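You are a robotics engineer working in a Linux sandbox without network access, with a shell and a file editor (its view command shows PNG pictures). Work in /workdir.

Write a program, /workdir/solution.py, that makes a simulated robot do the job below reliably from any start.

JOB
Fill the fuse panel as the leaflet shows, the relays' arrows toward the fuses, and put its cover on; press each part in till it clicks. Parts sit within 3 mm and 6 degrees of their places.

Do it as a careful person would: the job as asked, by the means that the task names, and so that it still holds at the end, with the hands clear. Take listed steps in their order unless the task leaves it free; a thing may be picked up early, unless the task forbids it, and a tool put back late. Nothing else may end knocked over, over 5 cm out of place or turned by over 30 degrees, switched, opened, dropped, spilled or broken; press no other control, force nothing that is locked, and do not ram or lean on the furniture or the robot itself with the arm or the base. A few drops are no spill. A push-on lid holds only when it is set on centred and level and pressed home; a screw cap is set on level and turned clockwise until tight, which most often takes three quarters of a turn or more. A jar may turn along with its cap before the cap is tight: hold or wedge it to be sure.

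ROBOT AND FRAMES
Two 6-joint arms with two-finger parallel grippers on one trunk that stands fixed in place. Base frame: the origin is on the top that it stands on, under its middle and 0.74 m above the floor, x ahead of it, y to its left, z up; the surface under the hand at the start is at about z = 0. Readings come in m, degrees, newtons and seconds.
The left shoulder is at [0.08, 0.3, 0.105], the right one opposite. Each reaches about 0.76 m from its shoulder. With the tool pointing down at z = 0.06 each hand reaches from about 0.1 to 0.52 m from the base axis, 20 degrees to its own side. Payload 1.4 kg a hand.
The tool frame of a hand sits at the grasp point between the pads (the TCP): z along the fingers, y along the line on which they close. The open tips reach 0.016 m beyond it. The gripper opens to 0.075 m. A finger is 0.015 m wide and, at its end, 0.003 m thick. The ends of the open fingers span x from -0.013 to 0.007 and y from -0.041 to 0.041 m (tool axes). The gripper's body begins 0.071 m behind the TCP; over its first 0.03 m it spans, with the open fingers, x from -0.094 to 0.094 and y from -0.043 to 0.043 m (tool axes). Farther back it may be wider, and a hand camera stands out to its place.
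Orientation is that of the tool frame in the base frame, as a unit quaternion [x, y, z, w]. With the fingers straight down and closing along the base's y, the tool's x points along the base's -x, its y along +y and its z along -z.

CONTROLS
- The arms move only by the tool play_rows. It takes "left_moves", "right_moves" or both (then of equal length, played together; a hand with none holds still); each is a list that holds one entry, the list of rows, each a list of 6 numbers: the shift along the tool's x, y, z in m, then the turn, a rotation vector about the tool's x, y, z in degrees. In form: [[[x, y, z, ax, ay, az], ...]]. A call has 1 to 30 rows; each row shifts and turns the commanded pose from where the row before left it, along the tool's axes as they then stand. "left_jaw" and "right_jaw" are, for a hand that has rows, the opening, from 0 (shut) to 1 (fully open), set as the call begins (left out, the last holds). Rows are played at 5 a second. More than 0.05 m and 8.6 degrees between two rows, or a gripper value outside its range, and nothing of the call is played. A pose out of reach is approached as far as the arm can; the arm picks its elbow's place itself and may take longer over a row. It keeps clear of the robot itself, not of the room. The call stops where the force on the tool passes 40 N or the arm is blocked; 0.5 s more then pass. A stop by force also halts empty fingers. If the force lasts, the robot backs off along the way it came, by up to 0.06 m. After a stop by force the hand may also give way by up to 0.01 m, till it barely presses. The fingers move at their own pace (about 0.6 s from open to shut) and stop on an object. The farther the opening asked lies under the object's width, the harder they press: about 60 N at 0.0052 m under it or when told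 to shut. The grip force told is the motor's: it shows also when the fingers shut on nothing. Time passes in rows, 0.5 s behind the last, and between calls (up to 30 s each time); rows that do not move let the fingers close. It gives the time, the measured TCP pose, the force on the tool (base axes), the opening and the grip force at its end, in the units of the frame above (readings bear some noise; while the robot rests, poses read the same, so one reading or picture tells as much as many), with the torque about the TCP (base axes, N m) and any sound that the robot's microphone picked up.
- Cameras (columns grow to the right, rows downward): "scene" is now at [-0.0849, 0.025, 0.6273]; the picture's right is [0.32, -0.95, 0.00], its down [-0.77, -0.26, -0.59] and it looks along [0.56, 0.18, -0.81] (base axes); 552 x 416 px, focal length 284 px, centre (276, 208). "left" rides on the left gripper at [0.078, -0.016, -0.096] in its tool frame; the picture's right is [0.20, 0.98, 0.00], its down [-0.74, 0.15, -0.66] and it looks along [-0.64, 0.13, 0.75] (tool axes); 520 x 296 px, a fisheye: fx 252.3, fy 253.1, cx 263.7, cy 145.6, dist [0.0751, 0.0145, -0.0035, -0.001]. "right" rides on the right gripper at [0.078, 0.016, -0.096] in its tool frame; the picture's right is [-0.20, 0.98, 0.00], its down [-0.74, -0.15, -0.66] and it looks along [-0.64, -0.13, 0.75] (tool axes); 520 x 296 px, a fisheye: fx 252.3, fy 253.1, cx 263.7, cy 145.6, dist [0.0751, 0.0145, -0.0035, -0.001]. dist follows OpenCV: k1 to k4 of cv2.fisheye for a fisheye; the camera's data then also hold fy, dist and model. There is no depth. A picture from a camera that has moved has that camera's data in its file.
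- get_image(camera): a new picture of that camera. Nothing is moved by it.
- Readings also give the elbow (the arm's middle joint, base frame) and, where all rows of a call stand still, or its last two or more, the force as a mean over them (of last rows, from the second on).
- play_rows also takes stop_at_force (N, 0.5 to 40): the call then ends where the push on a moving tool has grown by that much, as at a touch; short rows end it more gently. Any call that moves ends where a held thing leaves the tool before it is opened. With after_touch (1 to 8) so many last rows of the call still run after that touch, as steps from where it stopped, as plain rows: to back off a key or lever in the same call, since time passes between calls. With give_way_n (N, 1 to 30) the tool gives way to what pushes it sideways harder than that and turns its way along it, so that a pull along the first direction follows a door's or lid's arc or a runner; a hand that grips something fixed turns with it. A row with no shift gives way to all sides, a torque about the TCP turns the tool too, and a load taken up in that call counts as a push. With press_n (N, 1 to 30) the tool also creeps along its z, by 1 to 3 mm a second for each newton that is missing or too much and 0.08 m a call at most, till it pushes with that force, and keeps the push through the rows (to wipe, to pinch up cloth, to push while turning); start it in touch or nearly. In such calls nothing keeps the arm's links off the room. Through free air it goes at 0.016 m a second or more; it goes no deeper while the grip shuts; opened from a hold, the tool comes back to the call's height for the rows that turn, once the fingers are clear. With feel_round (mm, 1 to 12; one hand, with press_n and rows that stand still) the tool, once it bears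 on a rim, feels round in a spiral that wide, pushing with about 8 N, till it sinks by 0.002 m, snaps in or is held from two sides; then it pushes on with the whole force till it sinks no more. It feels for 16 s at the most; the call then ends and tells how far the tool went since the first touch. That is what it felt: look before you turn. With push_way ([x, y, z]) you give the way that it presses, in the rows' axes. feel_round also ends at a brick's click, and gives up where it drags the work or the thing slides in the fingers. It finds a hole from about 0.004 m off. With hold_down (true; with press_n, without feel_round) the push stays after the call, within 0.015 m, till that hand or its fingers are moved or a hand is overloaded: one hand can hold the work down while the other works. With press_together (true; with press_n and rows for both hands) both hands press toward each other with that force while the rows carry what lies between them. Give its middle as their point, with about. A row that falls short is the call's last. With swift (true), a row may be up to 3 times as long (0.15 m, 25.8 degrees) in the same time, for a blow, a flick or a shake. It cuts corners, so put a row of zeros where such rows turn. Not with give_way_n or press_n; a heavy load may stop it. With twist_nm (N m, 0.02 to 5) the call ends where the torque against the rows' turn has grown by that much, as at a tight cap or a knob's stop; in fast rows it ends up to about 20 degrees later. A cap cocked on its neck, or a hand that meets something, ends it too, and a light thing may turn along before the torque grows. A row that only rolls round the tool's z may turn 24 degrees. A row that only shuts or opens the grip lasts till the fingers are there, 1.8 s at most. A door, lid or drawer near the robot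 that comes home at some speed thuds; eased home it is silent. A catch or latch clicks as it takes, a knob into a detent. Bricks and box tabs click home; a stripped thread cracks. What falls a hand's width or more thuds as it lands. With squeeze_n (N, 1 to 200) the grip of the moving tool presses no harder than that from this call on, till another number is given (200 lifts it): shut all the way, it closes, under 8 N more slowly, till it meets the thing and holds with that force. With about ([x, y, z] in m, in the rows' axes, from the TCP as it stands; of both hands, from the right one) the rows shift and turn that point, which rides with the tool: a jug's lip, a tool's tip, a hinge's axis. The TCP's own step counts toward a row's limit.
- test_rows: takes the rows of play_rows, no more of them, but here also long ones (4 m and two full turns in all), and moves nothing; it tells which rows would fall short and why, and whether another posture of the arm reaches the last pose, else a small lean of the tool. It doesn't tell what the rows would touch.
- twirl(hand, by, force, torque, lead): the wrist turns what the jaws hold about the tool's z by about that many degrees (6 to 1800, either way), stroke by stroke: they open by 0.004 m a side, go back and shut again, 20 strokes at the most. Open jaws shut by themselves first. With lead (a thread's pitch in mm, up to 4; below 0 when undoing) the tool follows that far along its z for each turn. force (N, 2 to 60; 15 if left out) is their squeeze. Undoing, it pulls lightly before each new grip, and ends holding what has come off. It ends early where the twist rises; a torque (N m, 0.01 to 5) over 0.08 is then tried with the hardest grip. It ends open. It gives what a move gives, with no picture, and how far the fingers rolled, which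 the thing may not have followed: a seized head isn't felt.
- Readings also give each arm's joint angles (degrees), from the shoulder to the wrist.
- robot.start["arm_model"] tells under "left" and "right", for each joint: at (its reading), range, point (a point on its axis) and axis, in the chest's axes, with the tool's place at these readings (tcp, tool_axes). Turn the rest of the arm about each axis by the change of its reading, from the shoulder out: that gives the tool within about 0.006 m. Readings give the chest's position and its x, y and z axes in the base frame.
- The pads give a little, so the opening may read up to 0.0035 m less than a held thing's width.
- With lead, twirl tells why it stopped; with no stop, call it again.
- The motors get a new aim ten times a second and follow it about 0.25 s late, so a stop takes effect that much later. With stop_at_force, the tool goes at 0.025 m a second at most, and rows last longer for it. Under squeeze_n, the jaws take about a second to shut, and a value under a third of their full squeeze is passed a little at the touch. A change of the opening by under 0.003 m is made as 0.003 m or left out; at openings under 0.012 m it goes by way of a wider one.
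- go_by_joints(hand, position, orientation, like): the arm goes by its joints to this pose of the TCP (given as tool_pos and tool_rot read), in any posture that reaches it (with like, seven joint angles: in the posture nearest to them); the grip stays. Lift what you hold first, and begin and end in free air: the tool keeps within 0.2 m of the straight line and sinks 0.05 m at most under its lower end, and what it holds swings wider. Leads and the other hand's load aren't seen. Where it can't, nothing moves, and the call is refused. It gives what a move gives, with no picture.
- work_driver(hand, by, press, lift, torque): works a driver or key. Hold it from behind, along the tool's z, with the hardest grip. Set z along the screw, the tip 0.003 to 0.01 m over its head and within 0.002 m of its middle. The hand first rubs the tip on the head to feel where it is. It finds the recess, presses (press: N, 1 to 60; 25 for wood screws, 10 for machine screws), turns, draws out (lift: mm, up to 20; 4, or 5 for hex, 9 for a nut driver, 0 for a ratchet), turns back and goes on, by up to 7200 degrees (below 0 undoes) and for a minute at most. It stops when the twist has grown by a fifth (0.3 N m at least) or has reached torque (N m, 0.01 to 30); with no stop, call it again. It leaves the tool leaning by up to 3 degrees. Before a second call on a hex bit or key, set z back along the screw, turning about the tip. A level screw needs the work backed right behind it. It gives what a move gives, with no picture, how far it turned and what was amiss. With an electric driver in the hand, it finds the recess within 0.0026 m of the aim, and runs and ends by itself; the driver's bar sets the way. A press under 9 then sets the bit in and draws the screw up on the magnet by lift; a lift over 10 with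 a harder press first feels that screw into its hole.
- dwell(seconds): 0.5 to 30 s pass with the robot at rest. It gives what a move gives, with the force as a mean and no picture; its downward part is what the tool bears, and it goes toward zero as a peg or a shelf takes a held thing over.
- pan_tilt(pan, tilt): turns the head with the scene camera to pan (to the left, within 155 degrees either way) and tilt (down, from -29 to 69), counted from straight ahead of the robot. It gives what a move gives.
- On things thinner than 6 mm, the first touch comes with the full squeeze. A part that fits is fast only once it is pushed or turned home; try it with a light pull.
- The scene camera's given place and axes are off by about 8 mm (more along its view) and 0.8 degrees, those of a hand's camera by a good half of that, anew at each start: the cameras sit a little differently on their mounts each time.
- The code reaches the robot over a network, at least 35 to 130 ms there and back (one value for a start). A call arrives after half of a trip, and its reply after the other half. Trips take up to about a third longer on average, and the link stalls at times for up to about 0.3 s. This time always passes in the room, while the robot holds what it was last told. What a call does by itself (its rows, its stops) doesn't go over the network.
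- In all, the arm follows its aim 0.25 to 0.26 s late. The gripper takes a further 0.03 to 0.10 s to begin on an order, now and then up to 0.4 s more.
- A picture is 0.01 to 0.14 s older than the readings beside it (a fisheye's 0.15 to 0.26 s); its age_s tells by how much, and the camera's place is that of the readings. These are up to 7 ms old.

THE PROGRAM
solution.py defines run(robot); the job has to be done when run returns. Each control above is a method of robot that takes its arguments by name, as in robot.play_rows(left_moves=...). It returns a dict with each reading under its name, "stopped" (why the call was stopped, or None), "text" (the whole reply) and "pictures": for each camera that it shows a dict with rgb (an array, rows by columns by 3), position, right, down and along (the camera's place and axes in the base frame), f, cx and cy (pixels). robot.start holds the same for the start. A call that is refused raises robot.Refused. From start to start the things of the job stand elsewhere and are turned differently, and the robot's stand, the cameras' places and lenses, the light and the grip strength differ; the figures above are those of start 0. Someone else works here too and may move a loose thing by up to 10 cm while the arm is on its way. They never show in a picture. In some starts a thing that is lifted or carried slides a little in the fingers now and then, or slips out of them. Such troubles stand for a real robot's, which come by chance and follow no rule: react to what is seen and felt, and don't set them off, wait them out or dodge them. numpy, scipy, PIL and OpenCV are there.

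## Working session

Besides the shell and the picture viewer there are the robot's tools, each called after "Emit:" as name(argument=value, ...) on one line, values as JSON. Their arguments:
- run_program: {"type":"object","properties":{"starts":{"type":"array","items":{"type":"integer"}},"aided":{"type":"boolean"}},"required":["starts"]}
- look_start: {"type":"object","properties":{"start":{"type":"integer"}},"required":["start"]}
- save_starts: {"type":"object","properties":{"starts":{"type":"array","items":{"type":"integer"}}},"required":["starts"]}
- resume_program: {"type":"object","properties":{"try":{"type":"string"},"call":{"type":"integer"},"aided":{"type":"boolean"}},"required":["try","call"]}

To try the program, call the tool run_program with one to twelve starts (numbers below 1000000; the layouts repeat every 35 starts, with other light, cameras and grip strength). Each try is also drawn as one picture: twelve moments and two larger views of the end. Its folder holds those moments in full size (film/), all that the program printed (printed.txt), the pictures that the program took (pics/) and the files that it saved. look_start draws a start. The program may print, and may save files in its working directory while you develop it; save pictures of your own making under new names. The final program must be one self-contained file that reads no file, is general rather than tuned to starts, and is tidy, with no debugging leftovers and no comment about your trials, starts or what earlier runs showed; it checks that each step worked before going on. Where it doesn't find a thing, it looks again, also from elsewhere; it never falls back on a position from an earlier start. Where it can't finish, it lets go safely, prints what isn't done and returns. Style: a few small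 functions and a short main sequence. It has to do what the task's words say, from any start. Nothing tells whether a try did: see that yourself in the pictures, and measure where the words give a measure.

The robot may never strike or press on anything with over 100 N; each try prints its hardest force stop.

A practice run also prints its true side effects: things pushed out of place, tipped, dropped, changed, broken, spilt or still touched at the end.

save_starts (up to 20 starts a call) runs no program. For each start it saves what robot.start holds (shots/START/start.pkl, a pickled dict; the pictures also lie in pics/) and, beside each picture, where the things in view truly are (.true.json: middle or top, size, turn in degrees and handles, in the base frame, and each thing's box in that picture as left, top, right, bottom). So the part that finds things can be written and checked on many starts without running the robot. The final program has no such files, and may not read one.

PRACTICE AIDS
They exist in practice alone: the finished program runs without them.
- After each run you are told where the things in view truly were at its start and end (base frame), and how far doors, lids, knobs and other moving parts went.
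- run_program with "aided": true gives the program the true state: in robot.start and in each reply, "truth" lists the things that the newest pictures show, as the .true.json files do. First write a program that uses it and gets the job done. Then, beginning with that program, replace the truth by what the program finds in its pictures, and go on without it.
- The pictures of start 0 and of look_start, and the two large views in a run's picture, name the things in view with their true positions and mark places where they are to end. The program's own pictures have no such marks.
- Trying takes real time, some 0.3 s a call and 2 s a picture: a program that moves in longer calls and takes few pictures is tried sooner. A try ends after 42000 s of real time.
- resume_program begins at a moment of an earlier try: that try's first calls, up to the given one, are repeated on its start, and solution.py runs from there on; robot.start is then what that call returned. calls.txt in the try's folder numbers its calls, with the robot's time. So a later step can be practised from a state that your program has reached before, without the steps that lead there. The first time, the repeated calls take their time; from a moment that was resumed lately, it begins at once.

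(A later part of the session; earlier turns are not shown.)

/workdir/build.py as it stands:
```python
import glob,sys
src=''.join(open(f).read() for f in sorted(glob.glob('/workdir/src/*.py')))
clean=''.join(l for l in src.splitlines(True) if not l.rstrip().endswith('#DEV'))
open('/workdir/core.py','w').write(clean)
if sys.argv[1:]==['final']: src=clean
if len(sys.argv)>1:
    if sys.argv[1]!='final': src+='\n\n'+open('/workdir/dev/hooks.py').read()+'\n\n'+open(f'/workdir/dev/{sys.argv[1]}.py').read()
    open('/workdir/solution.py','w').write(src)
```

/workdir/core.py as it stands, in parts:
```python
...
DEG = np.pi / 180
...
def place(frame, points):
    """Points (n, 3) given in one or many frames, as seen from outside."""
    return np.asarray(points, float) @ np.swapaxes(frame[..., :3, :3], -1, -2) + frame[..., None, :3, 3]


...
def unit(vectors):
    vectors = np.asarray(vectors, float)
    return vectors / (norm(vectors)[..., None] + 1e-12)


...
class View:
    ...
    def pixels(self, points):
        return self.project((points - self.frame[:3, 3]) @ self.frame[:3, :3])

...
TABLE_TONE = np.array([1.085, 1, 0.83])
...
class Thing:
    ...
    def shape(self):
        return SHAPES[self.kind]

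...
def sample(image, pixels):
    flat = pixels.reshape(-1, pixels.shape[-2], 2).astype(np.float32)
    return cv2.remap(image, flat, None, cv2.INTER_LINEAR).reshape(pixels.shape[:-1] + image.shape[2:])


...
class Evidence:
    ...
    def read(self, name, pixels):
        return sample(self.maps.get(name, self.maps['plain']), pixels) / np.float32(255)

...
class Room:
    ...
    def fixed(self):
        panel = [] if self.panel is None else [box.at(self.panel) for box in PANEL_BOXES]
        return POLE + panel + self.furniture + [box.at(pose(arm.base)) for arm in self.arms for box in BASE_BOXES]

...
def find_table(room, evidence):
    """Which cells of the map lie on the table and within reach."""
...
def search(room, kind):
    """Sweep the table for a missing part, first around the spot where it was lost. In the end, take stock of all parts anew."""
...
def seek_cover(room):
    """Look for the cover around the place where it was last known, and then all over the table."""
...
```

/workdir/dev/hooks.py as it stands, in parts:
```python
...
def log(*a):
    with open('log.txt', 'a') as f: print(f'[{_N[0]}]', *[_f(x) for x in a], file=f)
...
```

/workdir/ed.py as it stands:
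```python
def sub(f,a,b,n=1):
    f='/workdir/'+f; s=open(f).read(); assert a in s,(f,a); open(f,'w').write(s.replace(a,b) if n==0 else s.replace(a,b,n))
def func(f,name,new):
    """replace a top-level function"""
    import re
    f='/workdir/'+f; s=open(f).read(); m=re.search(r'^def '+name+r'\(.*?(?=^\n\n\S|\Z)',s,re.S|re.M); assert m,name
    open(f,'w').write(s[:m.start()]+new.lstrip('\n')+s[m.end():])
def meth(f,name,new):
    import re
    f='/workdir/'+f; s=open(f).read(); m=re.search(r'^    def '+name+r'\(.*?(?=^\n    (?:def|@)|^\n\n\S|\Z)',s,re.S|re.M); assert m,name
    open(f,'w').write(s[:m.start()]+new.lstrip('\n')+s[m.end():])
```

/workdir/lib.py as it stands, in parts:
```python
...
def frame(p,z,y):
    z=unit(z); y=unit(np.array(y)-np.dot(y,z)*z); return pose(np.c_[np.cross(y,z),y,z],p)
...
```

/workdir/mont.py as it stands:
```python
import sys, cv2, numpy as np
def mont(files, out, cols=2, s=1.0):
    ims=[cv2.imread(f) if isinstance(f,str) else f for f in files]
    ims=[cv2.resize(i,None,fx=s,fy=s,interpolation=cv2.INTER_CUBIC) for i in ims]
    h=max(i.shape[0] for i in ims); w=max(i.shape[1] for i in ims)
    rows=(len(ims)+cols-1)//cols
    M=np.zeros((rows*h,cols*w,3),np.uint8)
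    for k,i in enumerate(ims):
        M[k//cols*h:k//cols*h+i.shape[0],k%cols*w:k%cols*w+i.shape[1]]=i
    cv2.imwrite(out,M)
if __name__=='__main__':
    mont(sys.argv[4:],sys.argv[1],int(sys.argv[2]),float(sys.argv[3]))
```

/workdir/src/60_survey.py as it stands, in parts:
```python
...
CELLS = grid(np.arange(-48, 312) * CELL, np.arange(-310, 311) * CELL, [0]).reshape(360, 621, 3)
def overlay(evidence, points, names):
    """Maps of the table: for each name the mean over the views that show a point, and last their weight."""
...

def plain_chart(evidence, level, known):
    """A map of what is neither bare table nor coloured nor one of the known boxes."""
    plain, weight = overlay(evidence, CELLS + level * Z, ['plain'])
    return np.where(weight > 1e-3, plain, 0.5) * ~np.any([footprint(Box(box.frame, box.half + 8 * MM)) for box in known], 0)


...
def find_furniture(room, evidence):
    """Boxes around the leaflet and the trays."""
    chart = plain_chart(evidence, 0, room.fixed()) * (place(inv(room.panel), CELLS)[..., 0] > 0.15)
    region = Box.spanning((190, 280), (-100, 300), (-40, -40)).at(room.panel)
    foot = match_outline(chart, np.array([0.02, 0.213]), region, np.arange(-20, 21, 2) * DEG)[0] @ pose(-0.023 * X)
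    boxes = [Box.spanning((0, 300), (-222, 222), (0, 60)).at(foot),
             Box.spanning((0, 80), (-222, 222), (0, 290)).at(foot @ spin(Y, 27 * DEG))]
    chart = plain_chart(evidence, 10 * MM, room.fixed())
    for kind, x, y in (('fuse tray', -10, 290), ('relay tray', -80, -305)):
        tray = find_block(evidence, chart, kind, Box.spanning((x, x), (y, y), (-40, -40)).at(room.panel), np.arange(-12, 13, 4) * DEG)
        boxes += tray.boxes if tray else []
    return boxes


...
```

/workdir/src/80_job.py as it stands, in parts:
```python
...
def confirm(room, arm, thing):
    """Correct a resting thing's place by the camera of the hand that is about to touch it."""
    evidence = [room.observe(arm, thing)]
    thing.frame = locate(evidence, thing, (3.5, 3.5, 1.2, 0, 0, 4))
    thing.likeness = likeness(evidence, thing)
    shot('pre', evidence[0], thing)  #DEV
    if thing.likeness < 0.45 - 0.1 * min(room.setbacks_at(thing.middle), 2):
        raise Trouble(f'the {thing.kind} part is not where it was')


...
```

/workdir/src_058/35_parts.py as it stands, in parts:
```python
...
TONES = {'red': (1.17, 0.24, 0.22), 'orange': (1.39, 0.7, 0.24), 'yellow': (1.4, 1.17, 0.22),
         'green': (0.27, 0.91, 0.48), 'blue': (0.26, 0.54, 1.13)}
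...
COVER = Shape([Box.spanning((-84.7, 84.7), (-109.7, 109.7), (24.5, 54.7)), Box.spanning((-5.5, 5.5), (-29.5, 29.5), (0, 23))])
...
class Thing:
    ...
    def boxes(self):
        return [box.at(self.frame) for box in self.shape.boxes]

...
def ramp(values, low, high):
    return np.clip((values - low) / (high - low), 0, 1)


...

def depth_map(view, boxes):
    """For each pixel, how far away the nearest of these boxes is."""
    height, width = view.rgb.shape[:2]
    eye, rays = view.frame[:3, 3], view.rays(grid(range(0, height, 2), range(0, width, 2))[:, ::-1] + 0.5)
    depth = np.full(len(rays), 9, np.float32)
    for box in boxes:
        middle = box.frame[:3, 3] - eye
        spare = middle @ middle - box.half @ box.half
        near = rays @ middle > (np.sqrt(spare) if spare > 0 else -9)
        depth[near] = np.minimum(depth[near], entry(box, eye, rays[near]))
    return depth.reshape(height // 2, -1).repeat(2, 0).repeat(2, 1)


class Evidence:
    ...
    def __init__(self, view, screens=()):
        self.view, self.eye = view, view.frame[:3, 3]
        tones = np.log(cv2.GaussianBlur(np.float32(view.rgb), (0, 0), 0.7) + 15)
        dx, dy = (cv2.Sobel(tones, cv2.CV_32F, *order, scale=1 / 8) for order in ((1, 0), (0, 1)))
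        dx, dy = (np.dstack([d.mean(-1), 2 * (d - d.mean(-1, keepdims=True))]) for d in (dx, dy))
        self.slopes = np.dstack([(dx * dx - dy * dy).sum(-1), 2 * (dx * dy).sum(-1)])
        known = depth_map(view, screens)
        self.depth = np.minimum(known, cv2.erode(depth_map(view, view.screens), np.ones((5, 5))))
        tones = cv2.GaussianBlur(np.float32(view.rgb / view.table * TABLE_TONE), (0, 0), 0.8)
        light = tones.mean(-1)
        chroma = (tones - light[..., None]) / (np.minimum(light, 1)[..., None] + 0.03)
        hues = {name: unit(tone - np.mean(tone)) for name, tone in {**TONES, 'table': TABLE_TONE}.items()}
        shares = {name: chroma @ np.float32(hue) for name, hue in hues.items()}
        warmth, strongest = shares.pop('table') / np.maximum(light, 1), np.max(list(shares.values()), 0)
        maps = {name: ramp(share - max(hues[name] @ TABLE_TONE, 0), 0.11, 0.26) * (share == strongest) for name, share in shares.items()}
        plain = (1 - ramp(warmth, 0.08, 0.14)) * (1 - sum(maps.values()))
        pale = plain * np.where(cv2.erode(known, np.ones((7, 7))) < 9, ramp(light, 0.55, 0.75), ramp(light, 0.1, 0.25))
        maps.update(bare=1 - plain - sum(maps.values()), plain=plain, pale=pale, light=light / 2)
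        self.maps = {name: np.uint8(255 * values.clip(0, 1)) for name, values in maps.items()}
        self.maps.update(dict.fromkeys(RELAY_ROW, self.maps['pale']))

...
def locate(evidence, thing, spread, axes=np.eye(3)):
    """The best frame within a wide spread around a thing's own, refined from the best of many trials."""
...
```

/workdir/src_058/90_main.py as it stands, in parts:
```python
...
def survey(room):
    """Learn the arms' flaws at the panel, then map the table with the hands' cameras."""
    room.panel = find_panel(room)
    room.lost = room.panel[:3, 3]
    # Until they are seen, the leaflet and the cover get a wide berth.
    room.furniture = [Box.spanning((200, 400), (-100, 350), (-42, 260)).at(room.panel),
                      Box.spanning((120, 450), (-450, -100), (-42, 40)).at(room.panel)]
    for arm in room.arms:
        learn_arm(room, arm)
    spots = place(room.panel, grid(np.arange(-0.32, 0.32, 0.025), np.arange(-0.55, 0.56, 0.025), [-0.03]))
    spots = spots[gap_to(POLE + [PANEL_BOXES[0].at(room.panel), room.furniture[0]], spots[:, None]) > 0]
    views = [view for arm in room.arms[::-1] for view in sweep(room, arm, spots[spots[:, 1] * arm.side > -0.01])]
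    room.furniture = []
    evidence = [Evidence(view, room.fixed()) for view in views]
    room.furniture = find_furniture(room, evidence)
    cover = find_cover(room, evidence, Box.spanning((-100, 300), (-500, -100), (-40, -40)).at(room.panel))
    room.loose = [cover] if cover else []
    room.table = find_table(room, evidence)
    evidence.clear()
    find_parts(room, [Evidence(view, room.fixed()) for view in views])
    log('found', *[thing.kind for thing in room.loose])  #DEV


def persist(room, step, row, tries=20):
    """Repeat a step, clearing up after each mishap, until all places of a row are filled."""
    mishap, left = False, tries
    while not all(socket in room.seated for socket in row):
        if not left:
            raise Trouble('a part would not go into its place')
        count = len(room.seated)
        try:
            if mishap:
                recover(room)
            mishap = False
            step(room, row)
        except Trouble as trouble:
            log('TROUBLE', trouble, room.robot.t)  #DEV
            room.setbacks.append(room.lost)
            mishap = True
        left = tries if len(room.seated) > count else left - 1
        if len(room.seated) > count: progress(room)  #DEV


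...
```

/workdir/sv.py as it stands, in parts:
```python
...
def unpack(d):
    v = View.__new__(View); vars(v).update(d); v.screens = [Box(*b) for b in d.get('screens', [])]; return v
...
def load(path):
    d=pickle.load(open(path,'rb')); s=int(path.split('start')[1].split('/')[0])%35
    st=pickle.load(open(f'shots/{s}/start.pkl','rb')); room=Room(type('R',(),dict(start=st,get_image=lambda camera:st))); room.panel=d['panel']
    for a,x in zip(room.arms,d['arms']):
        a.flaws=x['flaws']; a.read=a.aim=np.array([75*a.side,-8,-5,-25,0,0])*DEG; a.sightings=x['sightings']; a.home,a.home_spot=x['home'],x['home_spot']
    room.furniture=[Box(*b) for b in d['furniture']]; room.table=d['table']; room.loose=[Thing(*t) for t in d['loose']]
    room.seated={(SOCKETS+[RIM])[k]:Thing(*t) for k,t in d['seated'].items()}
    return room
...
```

View /workdir/v/g.png

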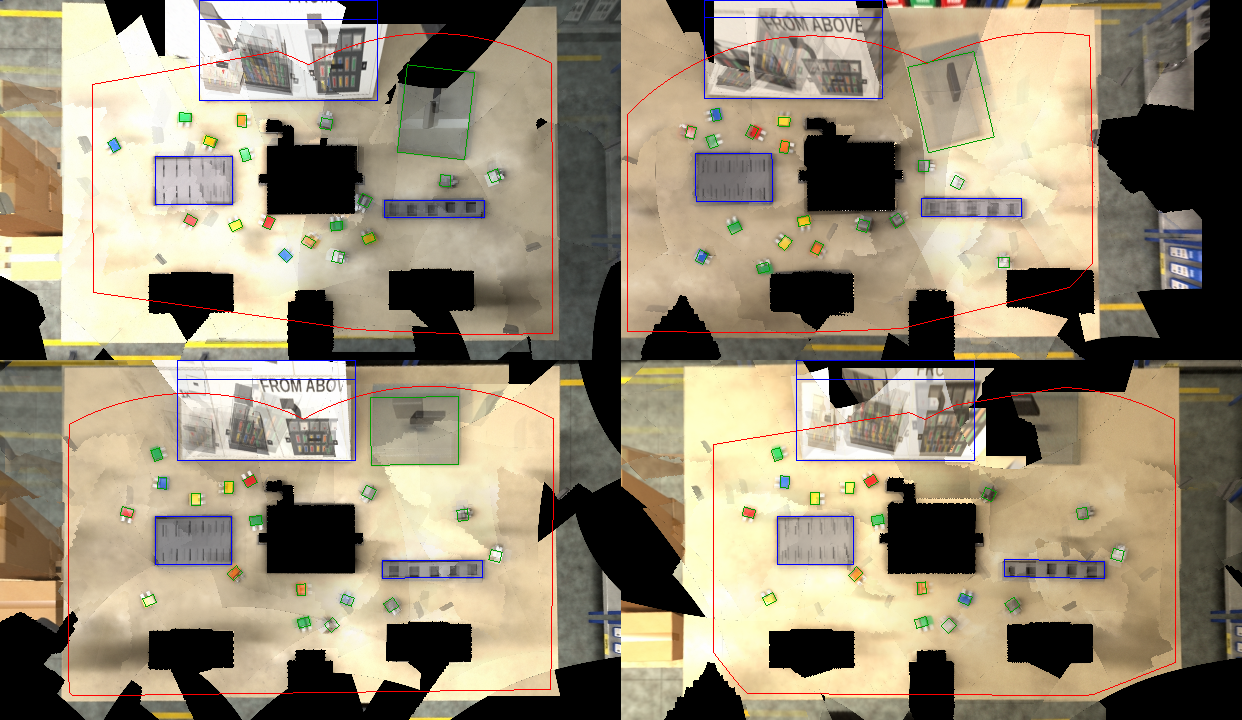

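```bash
cd /workdir && grep -A90 "=== cover" runs/059_start138/log.txt | grep -v labels | tail -22 | cut -c1-170; ls runs/059_start138/s2[0-2]*.jpg; python3 mont.py v/c138.png 3 1 $(ls runs/059_start138/s2[0-2]*.jpg | tail -10 | sed -n '1,4p;9,10p'); grep -c caught runs/05[3-9]_*/log.txt runs/06*/log.txt | grep -v ":[01]$"; grep -h -m1 "caught" runs/05[3-9]_*/log.txt runs/06*/log.txt | cut -c1-80
```

```text
[2153] eased 5.57 [-0.9 -1.0 0.7]
[2154] resting [0.2 2.0 -0.0 -0.0 -0.0 -0.5] [0.2 2.0 -0.6 -1.3 -1.4 -0.5]
[2169] caught [1 1 0] False [-9.1 0.6 -4.7 -0.6 -1.8 -0.5]
[2173] pressed False 28 F 26.3 3323.3
[2174] eased 5.22 [-1.7 -0.7 0.7]
[2175] resting [0.5 1.4 -0.0 -0.0 -0.0 -0.9] [0.5 1.4 1.6 0.7 1.0 -0.9]
[2190] caught [-1 -1  0] False [0.2 2.7 -1.4 -0.7 -0.3 -0.3]
[2194] pressed False 28 F 23.4 3352.8
[2195] eased 3.05 [0.7 -0.5 -0.4]
[2196] resting [0.1 1.0 -0.0 -0.0 -0.0 -0.0] [0.1 1.0 -2.1 0.6 -0.3 -0.0]
[2211] caught [ 1 -1  0] False [-0.5 4.9 -3.5 -2.4 -0.8 -1.2]
[2215] pressed False 28 F 24.4 3382.2
[2216] eased 5.43 [-1.6 -0.5 -1.2]
[2217] resting [-0.4 -1.3 0.0 0.0 0.0 0.4] [-0.4 -1.3 0.3 2.4 0.4 0.4]
[2230] caught [-1  1  0] False [0.0 -5.9 -1.5 1.0 0.4 -0.8]
[2231] TEXT play_rows  heard: snap
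[2231] pressed True 12 F 13.8 3402.8
[2232] eased 0.49 [-1.5 -1.1 -1.6]
[2233] home [-0.2 -7.0 0.1 1.3 -0.1 -1.1]
[2236] kept k18 t 3406.8
[2236] === seated 18 cpu 341
[2240] END 18 3415.3 cpu 341 MB 248
runs/059_start138/s2000_part.jpg
runs/059_start138/s2021_seat.jpg
runs/059_start138/s2060_pre.jpg
runs/059_start138/s2069_part.jpg
runs/059_start138/s2093_rest.jpg
runs/059_start138/s2112_rest.jpg
runs/059_start138/s2133_rest.jpg
runs/059_start138/s2154_rest.jpg
runs/059_start138/s2175_rest.jpg
runs/059_start138/s2196_rest.jpg
runs/059_start138/s2217_rest.jpg
runs/059_start138/s2234_home.jpg
runs/059_start138/log.txt:8
[1791] caught [1 1 0] False [0.8 -1.7 -2.1 1.0 -0.3 -0.1]
[1798] caught [1 1 0] False [-0.1 0.3 -1.9 -0.3 -0.5 -0.3]
[1782] caught [1 1 0] False [0.5 -0.4 -2.0 0.7 -0.6 0.2]
[1782] caught [1 1 0] False [0.3 0.2 -2.6 -0.3 -1.0 -0.1]
[2009] caught [1 1 0] False [-0.6 -1.3 -5.3 1.0 -0.8 -0.2]
[1908] caught [1 1 0] False [-1.3 0.7 -2.6 0.3 -0.9 -0.0]
[1977] caught [1 1 0] False [0.6 -0.6 -3.0 0.9 -0.2 -0.1]
[1752] caught [1 1 0] False [0.3 -0.9 -2.6 1.0 -0.2 0.2]
[1759] caught [1 1 0] False [0.3 -1.0 -2.3 0.4 -0.5 0.1]
[2141] caught [1 1 0] False [-0.3 0.7 -3.0 0.4 -0.5 -0.4]
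[2048] caught [1 1 0] False [0.2 -0.9 -2.1 1.0 -0.2 0.3]
[1797] caught [1 1 0] False [-0.7 -0.4 -2.4 0.6 -0.4 -0.2]
[1781] caught [1 1 0] False [0.4 -0.5 -2.5 0.6 -0.3 0.2]
[1715] caught [1 1 0] False [0.4 -0.9 -1.6 0.5 -0.5 0.3]
[1674] caught [1 1 0] False [-0.4 0.8 -2.8 0.2 -0.3 -0.1]
[1977] caught [1 1 0] False [0.1 -1.4 -1.3 0.9 -0.7 -0.6]
[1776] caught [1 1 0] False [-1.5 -0.6 -2.6 -0.4 0.0 0.4]
[1907] caught [1 1 0] False [1.0 0.0 -2.9 0.3 -0.1 0.2]
[1983] caught [1 1 0] False [-0.4 -0.3 -2.6 0.5 -0.0 -0.2]
[1748] caught [1 1 0] False [0.1 -0.4 -1.7 0.6 -0.3 0.7]
[1756] caught [1 1 0] False [0.1 -1.0 -2.6 0.6 -0.0 0.3]
[2055] caught [1 1 0] False [-1.2 -0.3 -3.6 -0.1 -0.1 0.4]
[1893] caught [1 1 0] False [0.3 -1.7 -1.8 0.9 -0.3 0.2]
[1791] caught [1 1 0] False [-0.6 -0.5 -2.5 -0.4 0.0 0.4]
[1923] caught [1 1 0] False [0.4 -1.1 -2.3 0.9 -0.5 0.1]
[1697] caught [1 1 0] False [-0.7 -0.7 -3.2 -0.2 -0.1 0.5]
[2087] caught [1 1 0] False [-2.7 1.2 -15.0 -0.6 -0.9 -1.2]
[1887] caught [1 1 0] False [-0.5 -0.3 -8.6 1.0 -0.5 -0.7]
[1888] caught [1 1 0] False [-0.1 -1.4 -1.7 0.8 -0.2 -0.1]
[2000] caught [1 1 0] False [-0.5 -1.4 -3.1 0.4 -0.3 -0.6]
[1919] caught [1 1 0] False [-1.1 -0.2 -2.1 0.1 -0.6 -0.1]
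[2109] caught [1 1 0] False [-0.8 0.2 -5.1 -0.1 -1.0 0.2]
```

View /workdir/v/c138.png

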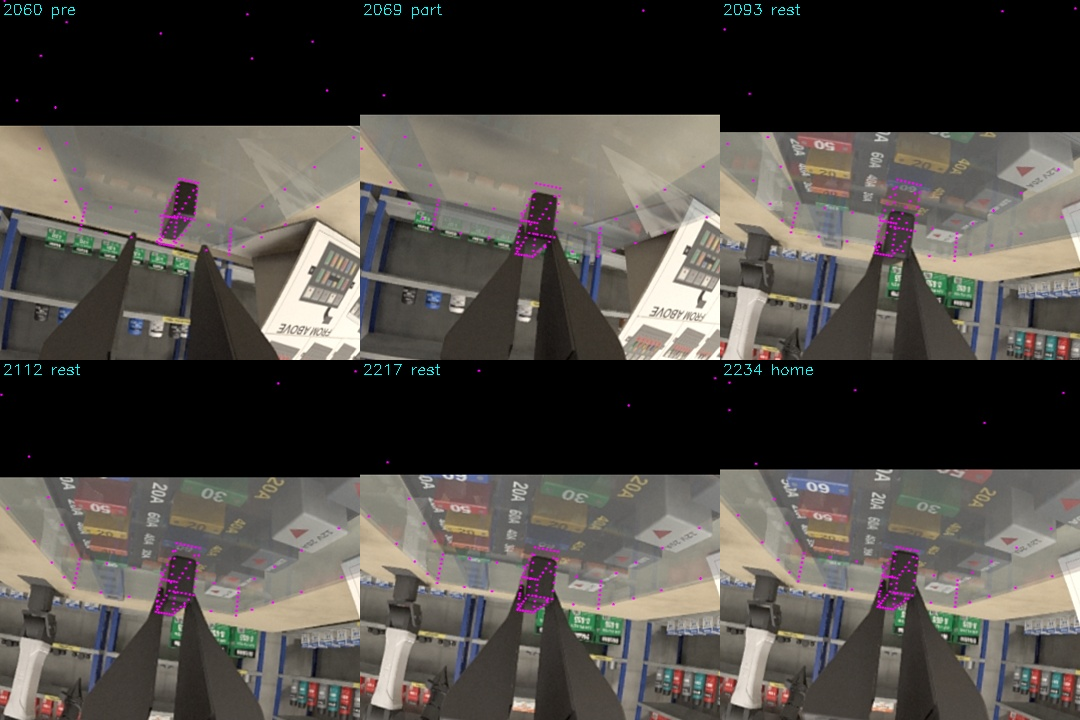

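```bash
cd /workdir && for f in runs/0[456]*/log.txt; do a=$(grep "pre cover" $f | awk '{printf "%s/%s/%s ", $4,$5,$7}'); [ -n "$a" ] && echo "$(echo $f | cut -d/ -f2) $a n=$(grep -c caught $f) $(grep -A300 '=== cover' $f | grep ' load ' | tail -1 | cut -d' ' -f3-) $(grep -A300 '=== cover' $f | grep ' home ' | cut -d' ' -f3-)"; done | awk '/\/[34][0-9] /||!/n=1 /'
```

```text
041_start52 left/1/20  n=2 [0.5 0.8 0.7 0.5 -0.1 0.4] 1.01 [9.3 1.3 1.4 0.2 2.8 0.2]
045_start72 right/0/30  n=1 [0.5 -0.2 -0.7 -0.3 -0.1 -0.6] 0.85 [1.1 -1.0 -0.8 0.1 0.0 -0.6]
045_start90 right/0/30  n=4 [-0.8 0.4 -0.1 -0.2 0.4 -0.4] 0.88 [1.7 -6.1 1.4 0.8 0.8 -1.0]
047_start39 right/0/30  n=1 [-0.0 -0.3 0.3 -0.3 -0.1 -0.0] 0.83 [1.2 -1.9 -0.2 0.1 -0.3 -0.3]
047_start40 left/0/30 left/0/30  n=1 [-0.1 -2.5 -3.0 0.5 0.5 -0.2] 0.96 [-0.8 -0.2 -1.3 0.4 -0.3 -0.2]
049_start60 right/0/30  n=1 [-0.0 -0.3 0.3 -0.4 0.1 -0.5] 0.86 [0.5 -0.7 -1.5 1.0 0.4 0.3]
049_start63 left/0/40  n=1 [-0.1 -0.7 -0.7 -0.0 -0.0 -0.1] 0.65 [-0.4 0.6 -1.3 0.3 -0.5 -0.6]
049_start68 left/0/40  n=1 [0.2 0.3 -2.3 -0.0 0.3 0.3] 0.78 [0.0 1.4 -1.1 -0.7 -0.0 0.0]
049_start69 left/0/30  n=1 [-0.2 0.4 -0.3 0.4 0.1 0.4] 0.92 [-0.3 -0.0 -1.0 0.4 -0.7 -0.5]
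053_start125 right/0/30  n=1 [-0.3 -0.0 -0.1 -0.5 0.2 -0.2] 0.87 [0.7 -0.2 -1.3 0.8 0.1 0.2]
056_start109 right/0/30  n=1 [-0.1 -0.7 -0.3 -0.9 -0.1 -0.0] 0.86 [1.1 -1.4 -0.5 0.6 -0.1 0.3]
056_start110 left/0/40  n=1 [0.1 -0.1 -0.0 0.2 -0.0 0.3] 0.84 [-0.2 1.7 -1.4 0.0 0.4 -0.3]
056_start115 left/0/30  n=1 [-0.7 0.6 0.4 0.1 0.4 0.0] 0.87 [-0.6 0.0 -1.1 0.2 -0.4 -0.5]
057_start127 right/0/30  n=1 [0.0 0.7 -0.3 0.6 0.2 -0.0] 0.77 [-1.7 -0.4 -1.6 0.1 0.4 0.3]
059_start138 left/0/40  n=8 [-0.4 -1.2 5.2 1.0 0.3 0.2] 0.71 [-0.2 -7.0 0.1 1.3 -0.1 -1.1]
059_start139 left/0/30  n=1 [-0.3 -0.7 -1.1 0.4 0.4 0.1] 0.91 [-0.2 0.4 -7.6 0.9 -0.4 -0.7]
```

```bash
cd /workdir && grep -n "def shot" -A14 dev/*.py | cut -c1-220; cat > t139.py <<'E'
from sv import *
import re
rows=[]
for lg in sorted(glob.glob('runs/0[56]*/log.txt')+glob.glob('runs/04[7-9]*/log.txt')):
    L=open(lg).read().splitlines()
    for i,l in enumerate(L):
        m=re.match(r'\[(\d+)\] pre (\w+) (\w+) (\d) tilt (\d+)',l)
        if not m: continue
        try: d=pickle.load(open(lg[:-7]+'s%04d_pre.pkl'%int(m[1]),'rb'))
        except Exception as e: continue
        nxt=' '.join(L[i+1:i+6]); bad='missed' in nxt; met='met something' in nxt
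        dn=re.search(r'down \[(.*?)\]',nxt)
        if not rows: print(type(d), d.keys() if isinstance(d,dict) else len(d))
        v=d['view'] if isinstance(d,dict) else d[0]; fr=d['frame'] if isinstance(d,dict) else d[2]
        el=np.arcsin(unit(v['frame'][:3,3]-fr[:3,3])[2])/DEG
        rows.append((el,bad,met,m[2]=='cover',float(dn[1].split()[2]) if dn else 0))
r=np.array(rows)
for lo,hi in ((-9,10),(10,15),(15,20),(20,25),(25,30),(30,40),(40,50),(50,60),(60,70),(70,91)):
    k=(r[:,0]>=lo)&(r[:,0]<hi); print(lo,hi,k.sum(),'missed',r[k,1].sum(),'met',r[k,2].sum(),'covers',r[k,3].sum())
E
python3 t139.py
```

```text
dev/e12.py:6:    def shots(target, dists, count):
dev/e12.py-7-        nonlocal n
dev/e12.py-8-        toward = unit(room.random.normal(0, 0.9, (6000, 3)) * [1, 1, 0] - Z)
dev/e12.py-9-        across = unit(np.cross(toward, room.random.normal(0, 1, (6000, 3))))
dev/e12.py-10-        rays = pose(target - toward * room.random.uniform(*dists, (6000, 1)), np.stack([across, np.cross(toward, across), toward], -1))
dev/e12.py-11-        q, sp = arm.solve(rays @ spin(X, -18 * DEG) @ inv(arm.eye)); ok = sp > 4 * DEG; q, toward = q[ok][:500], toward[ok][:500]
dev/e12.py-12-        ok = room.gap(arm, q, 0) > 0.025; q, toward = q[ok], toward[ok]; worth = toward[:, 2] * 0.5
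dev/e12.py-13-        for _ in range(count):
dev/e12.py-14-            i = worth.argmax(); worth -= 2 * ramp(toward @ toward[i], 0.6, 1)
dev/e12.py-15-            if room.reach(arm, q[i], 0, 0.02):
dev/e12.py-16-                v = room.look(arm); _pk.dump(dict(view=pack(v), cover=cover.frame, panel=room.panel), open(f'c{n}.pkl', 'wb')); n += 1
dev/e12.py-17-    shots(cover.middle, (0.17, 0.22), 4)
dev/e12.py-18-    shots(place(room.panel, [[-0.07, -0.09, 0]])[0], (0.14, 0.17), 4)
dev/e12.py-19-    log('END')
--
dev/hooks.py:39:def shot(name, ev, thing):
dev/hooks.py-40-    v = ev.view; c = v.pixels(thing.middle); half, s = (60, 3) if thing.kind != 'cover' else (180, 1); x0, y0 = c - half
dev/hooks.py-41-    im = cv2.warpAffine(((v.rgb / 255) ** 0.75 * 255).astype(np.uint8)[..., ::-1].copy(), np.array([[s, 0, -x0 * s], [0, s, -y0 * s]], float), (2 * half * s,) * 2, flags=cv2.INTER_CUBIC)
dev/hooks.py-42-    for b in thing.boxes:
dev/hooks.py-43-        for p in (v.pixels(place(b.frame, [p for p in grid(*[np.linspace(-1, 1, 7)] * 3) if (abs(p) == 1).sum() > 1] * b.half)) - [x0, y0]) * s: cv2.circle(im, tuple((p * 16).astype(int)), 10, (255, 0, 25
dev/hooks.py-44-    cv2.putText(im, f'{_N[0]} {name}', (2, 14), 0, 0.5, (255, 255, 0)); cv2.imwrite(f's{_N[0]:04d}_{name}.jpg', im)
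dev/hooks.py-45-    _pk.dump(dict(view=pack(v), kind=thing.kind, frame=thing.frame), open(f's{_N[0]:04d}_{name}.pkl', 'wb'))
dev/hooks.py-46-def restore(robot, path):
dev/hooks.py-47-    d = _pk.load(open(path, 'rb')); room = Room(robot); room.panel = d['panel']; room.furniture = [Box(*b) for b in d['furniture']]
dev/hooks.py-48-    room.table, room.loose, room.seated = d.get('table'), [Thing(*t) for t in d.get('loose', [])], {(SOCKETS + [RIM])[k]: Thing(*t) for k, t in d.get('seated', {}).items()}
dev/hooks.py-49-    room.setbacks, room.lost, room.random = d.get('setbacks', []), d.get('lost'), d.get('random', room.random)
dev/hooks.py-50-    for a, s in zip(room.arms, d['arms']):
dev/hooks.py-51-        a.flaws, a.sightings, a.aim, a.anchored, a.tables, a.home, a.home_spot = s['flaws'], s['sightings'], s['aim'], s.get('anchored', True), s['tables'], s['home'], s['home_spot']
dev/hooks.py-52-        a.load = s.get('load') and Thing(*s['load']); a.note(robot.start); a.width = a.opening; a.sent = s.get('sent', a.aim)
dev/hooks.py-53-    return room
<class 'dict'> dict_keys(['view', 'kind', 'frame'])
-9 10 0 missed 0.0 met 0.0 covers 0.0
10 15 0 missed 0.0 met 0.0 covers 0.0
15 20 11 missed 0.0 met 0.0 covers 4.0
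20 25 8 missed 0.0 met 0.0 covers 1.0
25 30 22 missed 0.0 met 1.0 covers 15.0
30 40 84 missed 0.0 met 1.0 covers 35.0
40 50 293 missed 3.0 met 1.0 covers 9.0
50 60 204 missed 5.0 met 1.0 covers 1.0
60 70 831 missed 7.0 met 7.0 covers 1.0
70 91 144 missed 5.0 met 13.0 covers 1.0
```

```bash
cd /workdir && cat > t140.py <<'E'
from sv import *
out={}
for f in sorted(glob.glob('runs/0[56]*/s*_pre.pkl')):
    d=pickle.load(open(f,'rb'))
    if d['kind'] not in ('orange','yellow'): continue
    v=unpack(d['view']); t=Thing(d['kind'],d['frame'])
    spots,outward=t.shape.faces
    up=place(t.frame,spots)[np.argsort(-outward@t.frame[2,:3])[:4]]
    c=np.median(sample(np.float32(v.rgb),v.pixels(up[None]))[0],0); tn=c/v.table*TABLE_TONE
    out.setdefault((d['kind'],c[0]>248),[]).append((round(tn[1]/tn[0],2),round(tn[2]/tn[1],2),round((tn[1]-tn[2])/(tn[0]-tn[2]),2),int(f.split('start')[1].split('/')[0])))
np.set_printoptions(precision=2)
for k,v in out.items():
    v=np.array(v); print(k,len(v),'G/R',np.percentile(v[:,0],[0,5,50,95,100]),'B/G',np.percentile(v[:,1],[0,5,50,95,100]),'hue',np.percentile(v[:,2],[0,5,50,95,100]))
print(sorted(out['orange',True],key=lambda x:-x[2])[:6])
E
python3 t140.py | sed 's/np.float64//g'
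```

```text
('yellow', np.False_) 143 G/R [0.72 0.75 0.78 0.83 0.9 ] B/G [0.   0.   0.02 0.36 0.79] hue [0.66 0.73 0.77 0.8  0.85]
('orange', np.True_) 12 G/R [0.46 0.48 0.57 0.96 1.04] B/G [0.13 0.15 0.31 0.97 1.01] hue [0.23 0.28 0.42 0.56 0.57]
('orange', np.False_) 89 G/R [0.39 0.4  0.43 0.51 0.81] B/G [0.04 0.08 0.16 0.51 0.95] hue [0.18 0.32 0.38 0.41 0.42]
('yellow', np.True_) 15 G/R [0.81 0.82 0.96 1.05 1.05] B/G [0.   0.   0.19 0.54 0.62] hue [0.8  0.81 0.95 1.08 1.09]
[((0.63), (0.2), (0.57), 135), ((0.62), (0.24), (0.55), 1013), ((0.53), (0.13), (0.5), 1018), ((0.53), (0.28), (0.44), 122), ((0.49), (0.17), (0.44), 135), ((0.59), (0.47), (0.43), 122)]
```

```bash
cd /workdir && cat > e.py <<'E'
from ed import *
sub('src/35_parts.py',"""        tones = cv2.GaussianBlur(np.float32(view.rgb / view.table * TABLE_TONE), (0, 0), 0.8)
        light = tones.mean(-1)
        chroma = (tones - light[..., None]) / (np.minimum(light, 1)[..., None] + 0.03)
        hues = {name: unit(tone - np.mean(tone)) for name, tone in {**TONES, 'table': TABLE_TONE}.items()}
        shares = {name: chroma @ np.float32(hue) for name, hue in hues.items()}
        warmth, strongest = shares.pop('table') / np.maximum(light, 1), np.max(list(shares.values()), 0)
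        maps = {name: ramp(share - max(hues[name] @ TABLE_TONE, 0), 0.11, 0.26) * (share == strongest) for name, share in shares.items()}
        plain = (1 - ramp(warmth, 0.08, 0.14)) * (1 - sum(maps.values()))
        pale = plain * np.where(cv2.erode(known, np.ones((7, 7))) < 9, ramp(light, 0.55, 0.75), ramp(light, 0.1, 0.25))
        maps.update(bare=1 - plain - sum(maps.values()), plain=plain, pale=pale, light=light / 2)
""","""        maps, light = sort_colours(view)
        pale = maps['plain'] * np.where(cv2.erode(known, np.ones((7, 7))) < 9, ramp(light, 0.55, 0.75), ramp(light, 0.1, 0.25))
        maps.update(bare=1 - sum(maps.values()), pale=pale, light=light / 2)
""")
sub('src/35_parts.py',"""def depth_map(""",'''def sort_colours(view):
    """Maps of how far each pixel has a fuse's colour or is plain grey or white, and how light it is against the table."""
    clipped, blue = ramp(np.float32(view.rgb[..., 0]), 243, 251), np.float32(view.rgb[..., 2])
    tones = np.float32(view.rgb / view.table * TABLE_TONE)
    # Where its red is clipped, orange looks yellower than it is.
    tones[..., 0] *= 1 + 0.15 * clipped * (blue < 128)
    tones = cv2.GaussianBlur(tones, (0, 0), 0.8)
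    light = tones.mean(-1)
    chroma = (tones - light[..., None]) / (np.minimum(light, 1)[..., None] + 0.03)
    hues = {name: unit(tone - np.mean(tone)) for name, tone in {**TONES, 'table': TABLE_TONE}.items()}
    shares = {name: chroma @ np.float32(hue) for name, hue in hues.items()}
    warmth, strongest = shares.pop('table') / np.maximum(light, 1), np.max(list(shares.values()), 0)
    maps = {name: ramp(share - max(hues[name] @ TABLE_TONE, 0), 0.11, 0.26) * (share == strongest) for name, share in shares.items()}
    maps['plain'] = (1 - ramp(warmth, 0.08, 0.14)) * (1 - sum(maps.values()))
    if clipped.mean() > 0.22:
        # In an overexposed picture, the bare table may well be white.
        maps['plain'] *= 1 - clipped * (1 - 0.3 * ramp(blue, 240, 250))
    return maps, light


def depth_map(''')
sub('src/80_job.py',"thing.frame = locate(evidence, thing, (3.5, 3.5, 1.2, 0, 0, 4))","thing.frame = locate(evidence, thing, (3.5, 3.5, 2.5 if thing.shape is COVER else 1.2, 0, 0, 4))")
E
python3 e.py; python3 build.py d1; time python3 t137.py 0 245 270
```

```text
131 0 table [188. 166. 128.] fur 4 [5, 5, 0, 1] area 1.00 miss [] false []
135 0 table [225. 198. 163.] fur 4 [0, 0, 1, 2] area 1.40 miss [] false [('blue', 1.08)]
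136 0 table [166. 154. 128.] fur 4 [0, 0, 1, 1] area 1.00 miss [] false []
137 0 table [202. 178. 145.] fur 4 [0, 0, 1, 0] area 1.01 miss [] false []
138 0 table [191. 170. 134.] fur 4 [7, 7, 1, 1] area 1.00 miss [] false []
139 0 table [173. 151. 111.] fur 4 [25, 25, 4, 0] area 1.00 miss [] false []
140 0 table [202. 174. 130.] fur 4 [0, 0, 1, 1] area 1.00 miss [] false []
1013 0 table [190. 168. 136.] fur 4 [5, 5, 1, 6] area 1.03 miss ['white', 'grey'] false [('grey', 0.74), ('grey', 0.68)]
1053 0 table [215. 195. 161.] fur 4 [0, 0, 0, 0] area 1.01 miss [] false []
1018 0 table [225. 198. 149.] fur 4 [21, 19, 1, 1] area 1.14 miss [] false [('cover', 0.0)]
131 245 table [231. 202. 155.] fur 4 [36, 34, 0, 1] area 1.00 miss ['white'] false [('grey', 0.75)]
135 245 table [225. 198. 163.] fur 4 [4, 4, 1, 0] area 1.40 miss ['white', 'white'] false [('blue', 1.08), ('grey', 0.81), ('grey', 0.63)]
136 245 table [237. 218. 180.] fur 4 [17, 15, 1, 1] area 1.00 miss [] false []
137 245 table [232. 204. 162.] fur 4 [25, 22, 0, 0] area 1.01 miss ['white'] false [('grey', 0.68)]
138 245 table [227. 200. 157.] fur 4 [27, 23, 1, 1] area 1.00 miss ['white'] false [('grey', 0.74)]
139 245 table [205. 178. 133.] fur 4 [232, 247, 1, 0] area 1.00 miss ['white', 'white', 'grey'] false [('grey', 0.82), ('grey', 0.77), ('grey', 0.88)]
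140 245 table [212. 183. 143.] fur 4 [26, 25, 1, 1] area 1.01 miss ['grey', 'white', 'white', 'grey'] false [('grey', 0.67), ('grey', 0.75), ('grey', 0.7), ('grey', 0.75)]
131 270 table [224. 195. 152.] fur 4 [36, 34, 3, 3] area 1.00 miss ['orange', 'yellow', 'white', 'grey', 'white'] false [('yellow', 1.06), ('grey', 0.75), ('grey', 0.7), ('grey', 0.66)]
135 270 table [225. 198. 163.] fur 4 [5, 5, 1, 1] area 1.40 miss ['grey', 'white', 'white'] false [('blue', 1.08), ('grey', 0.81), ('grey', 0.77), ('grey', 0.64)]
136 270 table [234. 214. 176.] fur 4 [13, 10, 1, 1] area 1.00 miss [] false []
137 270 table [225. 200. 160.] fur 4 [25, 22, 0, 0] area 1.00 miss ['white', 'grey', 'grey', 'white'] false [('grey', 0.67), ('grey', 0.71), ('grey', 0.66), ('grey', 0.72)]
138 270 table [222. 200. 157.] fur 4 [48, 40, 1, 1] area 1.00 miss ['white', 'white'] false [('grey', 0.73), ('grey', 0.65)]
139 270 table [186. 164. 126.] fur 4 [227, 242, 1, 0] area 1.00 miss ['white', 'white', 'white', 'grey'] false [('grey', 0.78), ('grey', 0.86), ('grey', 0.73), ('grey', 0.79)]
140 270 table [198. 174. 135.] fur 4 [26, 25, 1, 4] area 1.01 miss ['cover', 'orange', 'grey', 'white', 'white', 'grey'] false [('grey', 0.74), ('grey', 0.7), ('grey', 0.8), ('grey', 0.7)]
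real	5m8.808s
user	10m1.257s
sys	0m0.844s
```

```bash
cd /workdir && cat > e.py <<'E'
from ed import *
sub('src/35_parts.py',"""    maps['plain'] = (1 - ramp(warmth, 0.08, 0.14)) * (1 - sum(maps.values()))
    if clipped.mean() > 0.22:
        # In an overexposed picture, the bare table may well be white.
        maps['plain'] *= 1 - clipped * (1 - 0.3 * ramp(blue, 240, 250))
    return maps, light
""","""    # In an overexposed picture the bare table is cream-coloured, or even white.
    glare = clipped * (clipped.mean() > 0.22)
    plain = (1 - ramp(warmth, 0.08, 0.14)) * (1 - sum(maps.values())) * (1 - glare * ramp(blue, 250, 242))
    dull = plain * (1 - glare)
    return dict(maps, plain=plain, dull=dull, bare=1 - dull - sum(maps.values()), light=light / 2)
""")
sub('src/35_parts.py',"""        maps, light = sort_colours(view)
        pale = maps['plain'] * np.where(cv2.erode(known, np.ones((7, 7))) < 9, ramp(light, 0.55, 0.75), ramp(light, 0.1, 0.25))
        maps.update(bare=1 - sum(maps.values()), pale=pale, light=light / 2)
""","""        maps, on_known = sort_colours(view), cv2.erode(known, np.ones((7, 7))) < 9
        maps['pale'] = maps['plain'] * np.where(on_known, ramp(maps['light'], 0.275, 0.375), ramp(maps['light'], 0.05, 0.125))
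""")
sub('src/35_parts.py','"""Maps of how far each pixel has a fuse\'s colour or is plain grey or white, and how light it is against the table."""','"""Maps of how far each pixel has a fuse\'s colour, is plain (without colour), dull (plain and free of glare), bare table or light."""')
sub('src/60_survey.py','''def plain_chart(evidence, level, known):
    """A map of what is neither bare table nor coloured nor one of the known boxes."""
    plain, weight = overlay(evidence, CELLS + level * Z, ['plain'])''','''def plain_chart(evidence, level, known, name='dull'):
    """A map of what is neither bare table nor coloured nor one of the known boxes."""
    plain, weight = overlay(evidence, CELLS + level * Z, [name])''')
sub('src/60_survey.py',"plain_chart(evidence, 0, room.fixed())","plain_chart(evidence, 0, room.fixed(), 'plain')")
E
python3 e.py; python3 build.py d1; time python3 t137.py 0 245 270
```

```text
131 0 table [188. 166. 128.] fur 4 [5, 5, 0, 1] area 1.00 miss [] false []
135 0 table [225. 198. 163.] fur 4 [4, 4, 1, 2] area 1.41 miss [] false [('blue', 1.1)]
136 0 table [166. 154. 128.] fur 4 [0, 0, 1, 1] area 1.00 miss [] false []
137 0 table [202. 178. 145.] fur 4 [0, 0, 1, 0] area 1.01 miss [] false []
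138 0 table [191. 170. 134.] fur 4 [7, 7, 1, 1] area 1.00 miss [] false []
139 0 table [173. 151. 111.] fur 4 [25, 25, 4, 0] area 1.00 miss [] false []
140 0 table [202. 174. 130.] fur 4 [0, 0, 1, 1] area 1.00 miss [] false []
1013 0 table [190. 168. 136.] fur 4 [0, 0, 1, 6] area 1.03 miss [] false []
1053 0 table [215. 195. 161.] fur 4 [0, 0, 0, 0] area 1.01 miss [] false []
1018 0 table [225. 198. 149.] fur 4 [5, 5, 1, 1] area 1.14 miss [] false [('cover', 0.0)]
131 245 table [231. 202. 155.] fur 4 [5, 5, 0, 1] area 1.00 miss [] false []
135 245 table [225. 198. 163.] fur 4 [0, 0, 1, 0] area 1.40 miss [] false [('blue', 1.1)]
136 245 table [237. 218. 180.] fur 4 [0, 0, 1, 1] area 1.00 miss [] false []
137 245 table [232. 204. 162.] fur 4 [0, 0, 0, 0] area 1.01 miss [] false []
138 245 table [227. 200. 157.] fur 4 [5, 5, 1, 1] area 1.00 miss [] false []
139 245 table [205. 178. 133.] fur 4 [15, 15, 1, 0] area 1.00 miss ['cover', 'white'] false [('cover', 0.0), ('grey', 0.88)]
140 245 table [212. 183. 143.] fur 4 [0, 0, 1, 1] area 1.01 miss ['grey', 'grey'] false [('grey', 0.67), ('grey', 0.75)]
131 270 table [224. 195. 152.] fur 4 [0, 0, 3, 3] area 1.00 miss ['orange', 'yellow'] false [('yellow', 1.15)]
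135 270 table [225. 198. 163.] fur 4 [0, 0, 1, 1] area 1.40 miss ['white'] false [('blue', 1.1), ('grey', 0.64)]
136 270 table [234. 214. 176.] fur 4 [0, 0, 1, 1] area 1.00 miss [] false []
137 270 table [225. 200. 160.] fur 4 [0, 0, 0, 0] area 1.01 miss ['grey'] false [('grey', 0.67)]
138 270 table [222. 200. 157.] fur 4 [7, 7, 1, 1] area 1.00 miss [] false []
139 270 table [186. 164. 126.] fur 4 [15, 15, 1, 0] area 1.00 miss ['cover', 'grey'] false [('cover', 0.0), ('grey', 0.86)]
140 270 table [198. 174. 135.] fur 4 [0, 0, 1, 4] area 1.01 miss ['cover', 'orange', 'grey', 'grey'] false [('grey', 0.74), ('grey', 0.67)]
real	4m14.885s
user	8m11.393s
sys	0m0.484s
```

```bash
cd /workdir && cat > e.py <<'E'
from ed import *
sub('src/90_main.py',"""    room.loose = [cover] if cover else []
    room.table = find_table(room, evidence)
    evidence.clear()
""","""    room.table = find_table(room, evidence)
    evidence.clear()
    with contextlib.suppress(Trouble):
        room.loose = [cover or seek_cover(room)]
""")
sub('src/90_main.py',"'a part would not go into its place'","'a part could not be found or brought into its place'")
E
python3 e.py; python3 build.py d1; python3 lint.py; rm -rf src_064; cp -r src src_064; df -h /workdir | tail -1
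```

```text
cover_up {'row'}
unused const _
unused const _
undefined {'contextlib', 'cv2', 'dataclass', 're', 'Rotation', 'itertools', 'np'}
attrs set()
long lines 0 140
/dev/vda        252G   11G   71G  13% /
```

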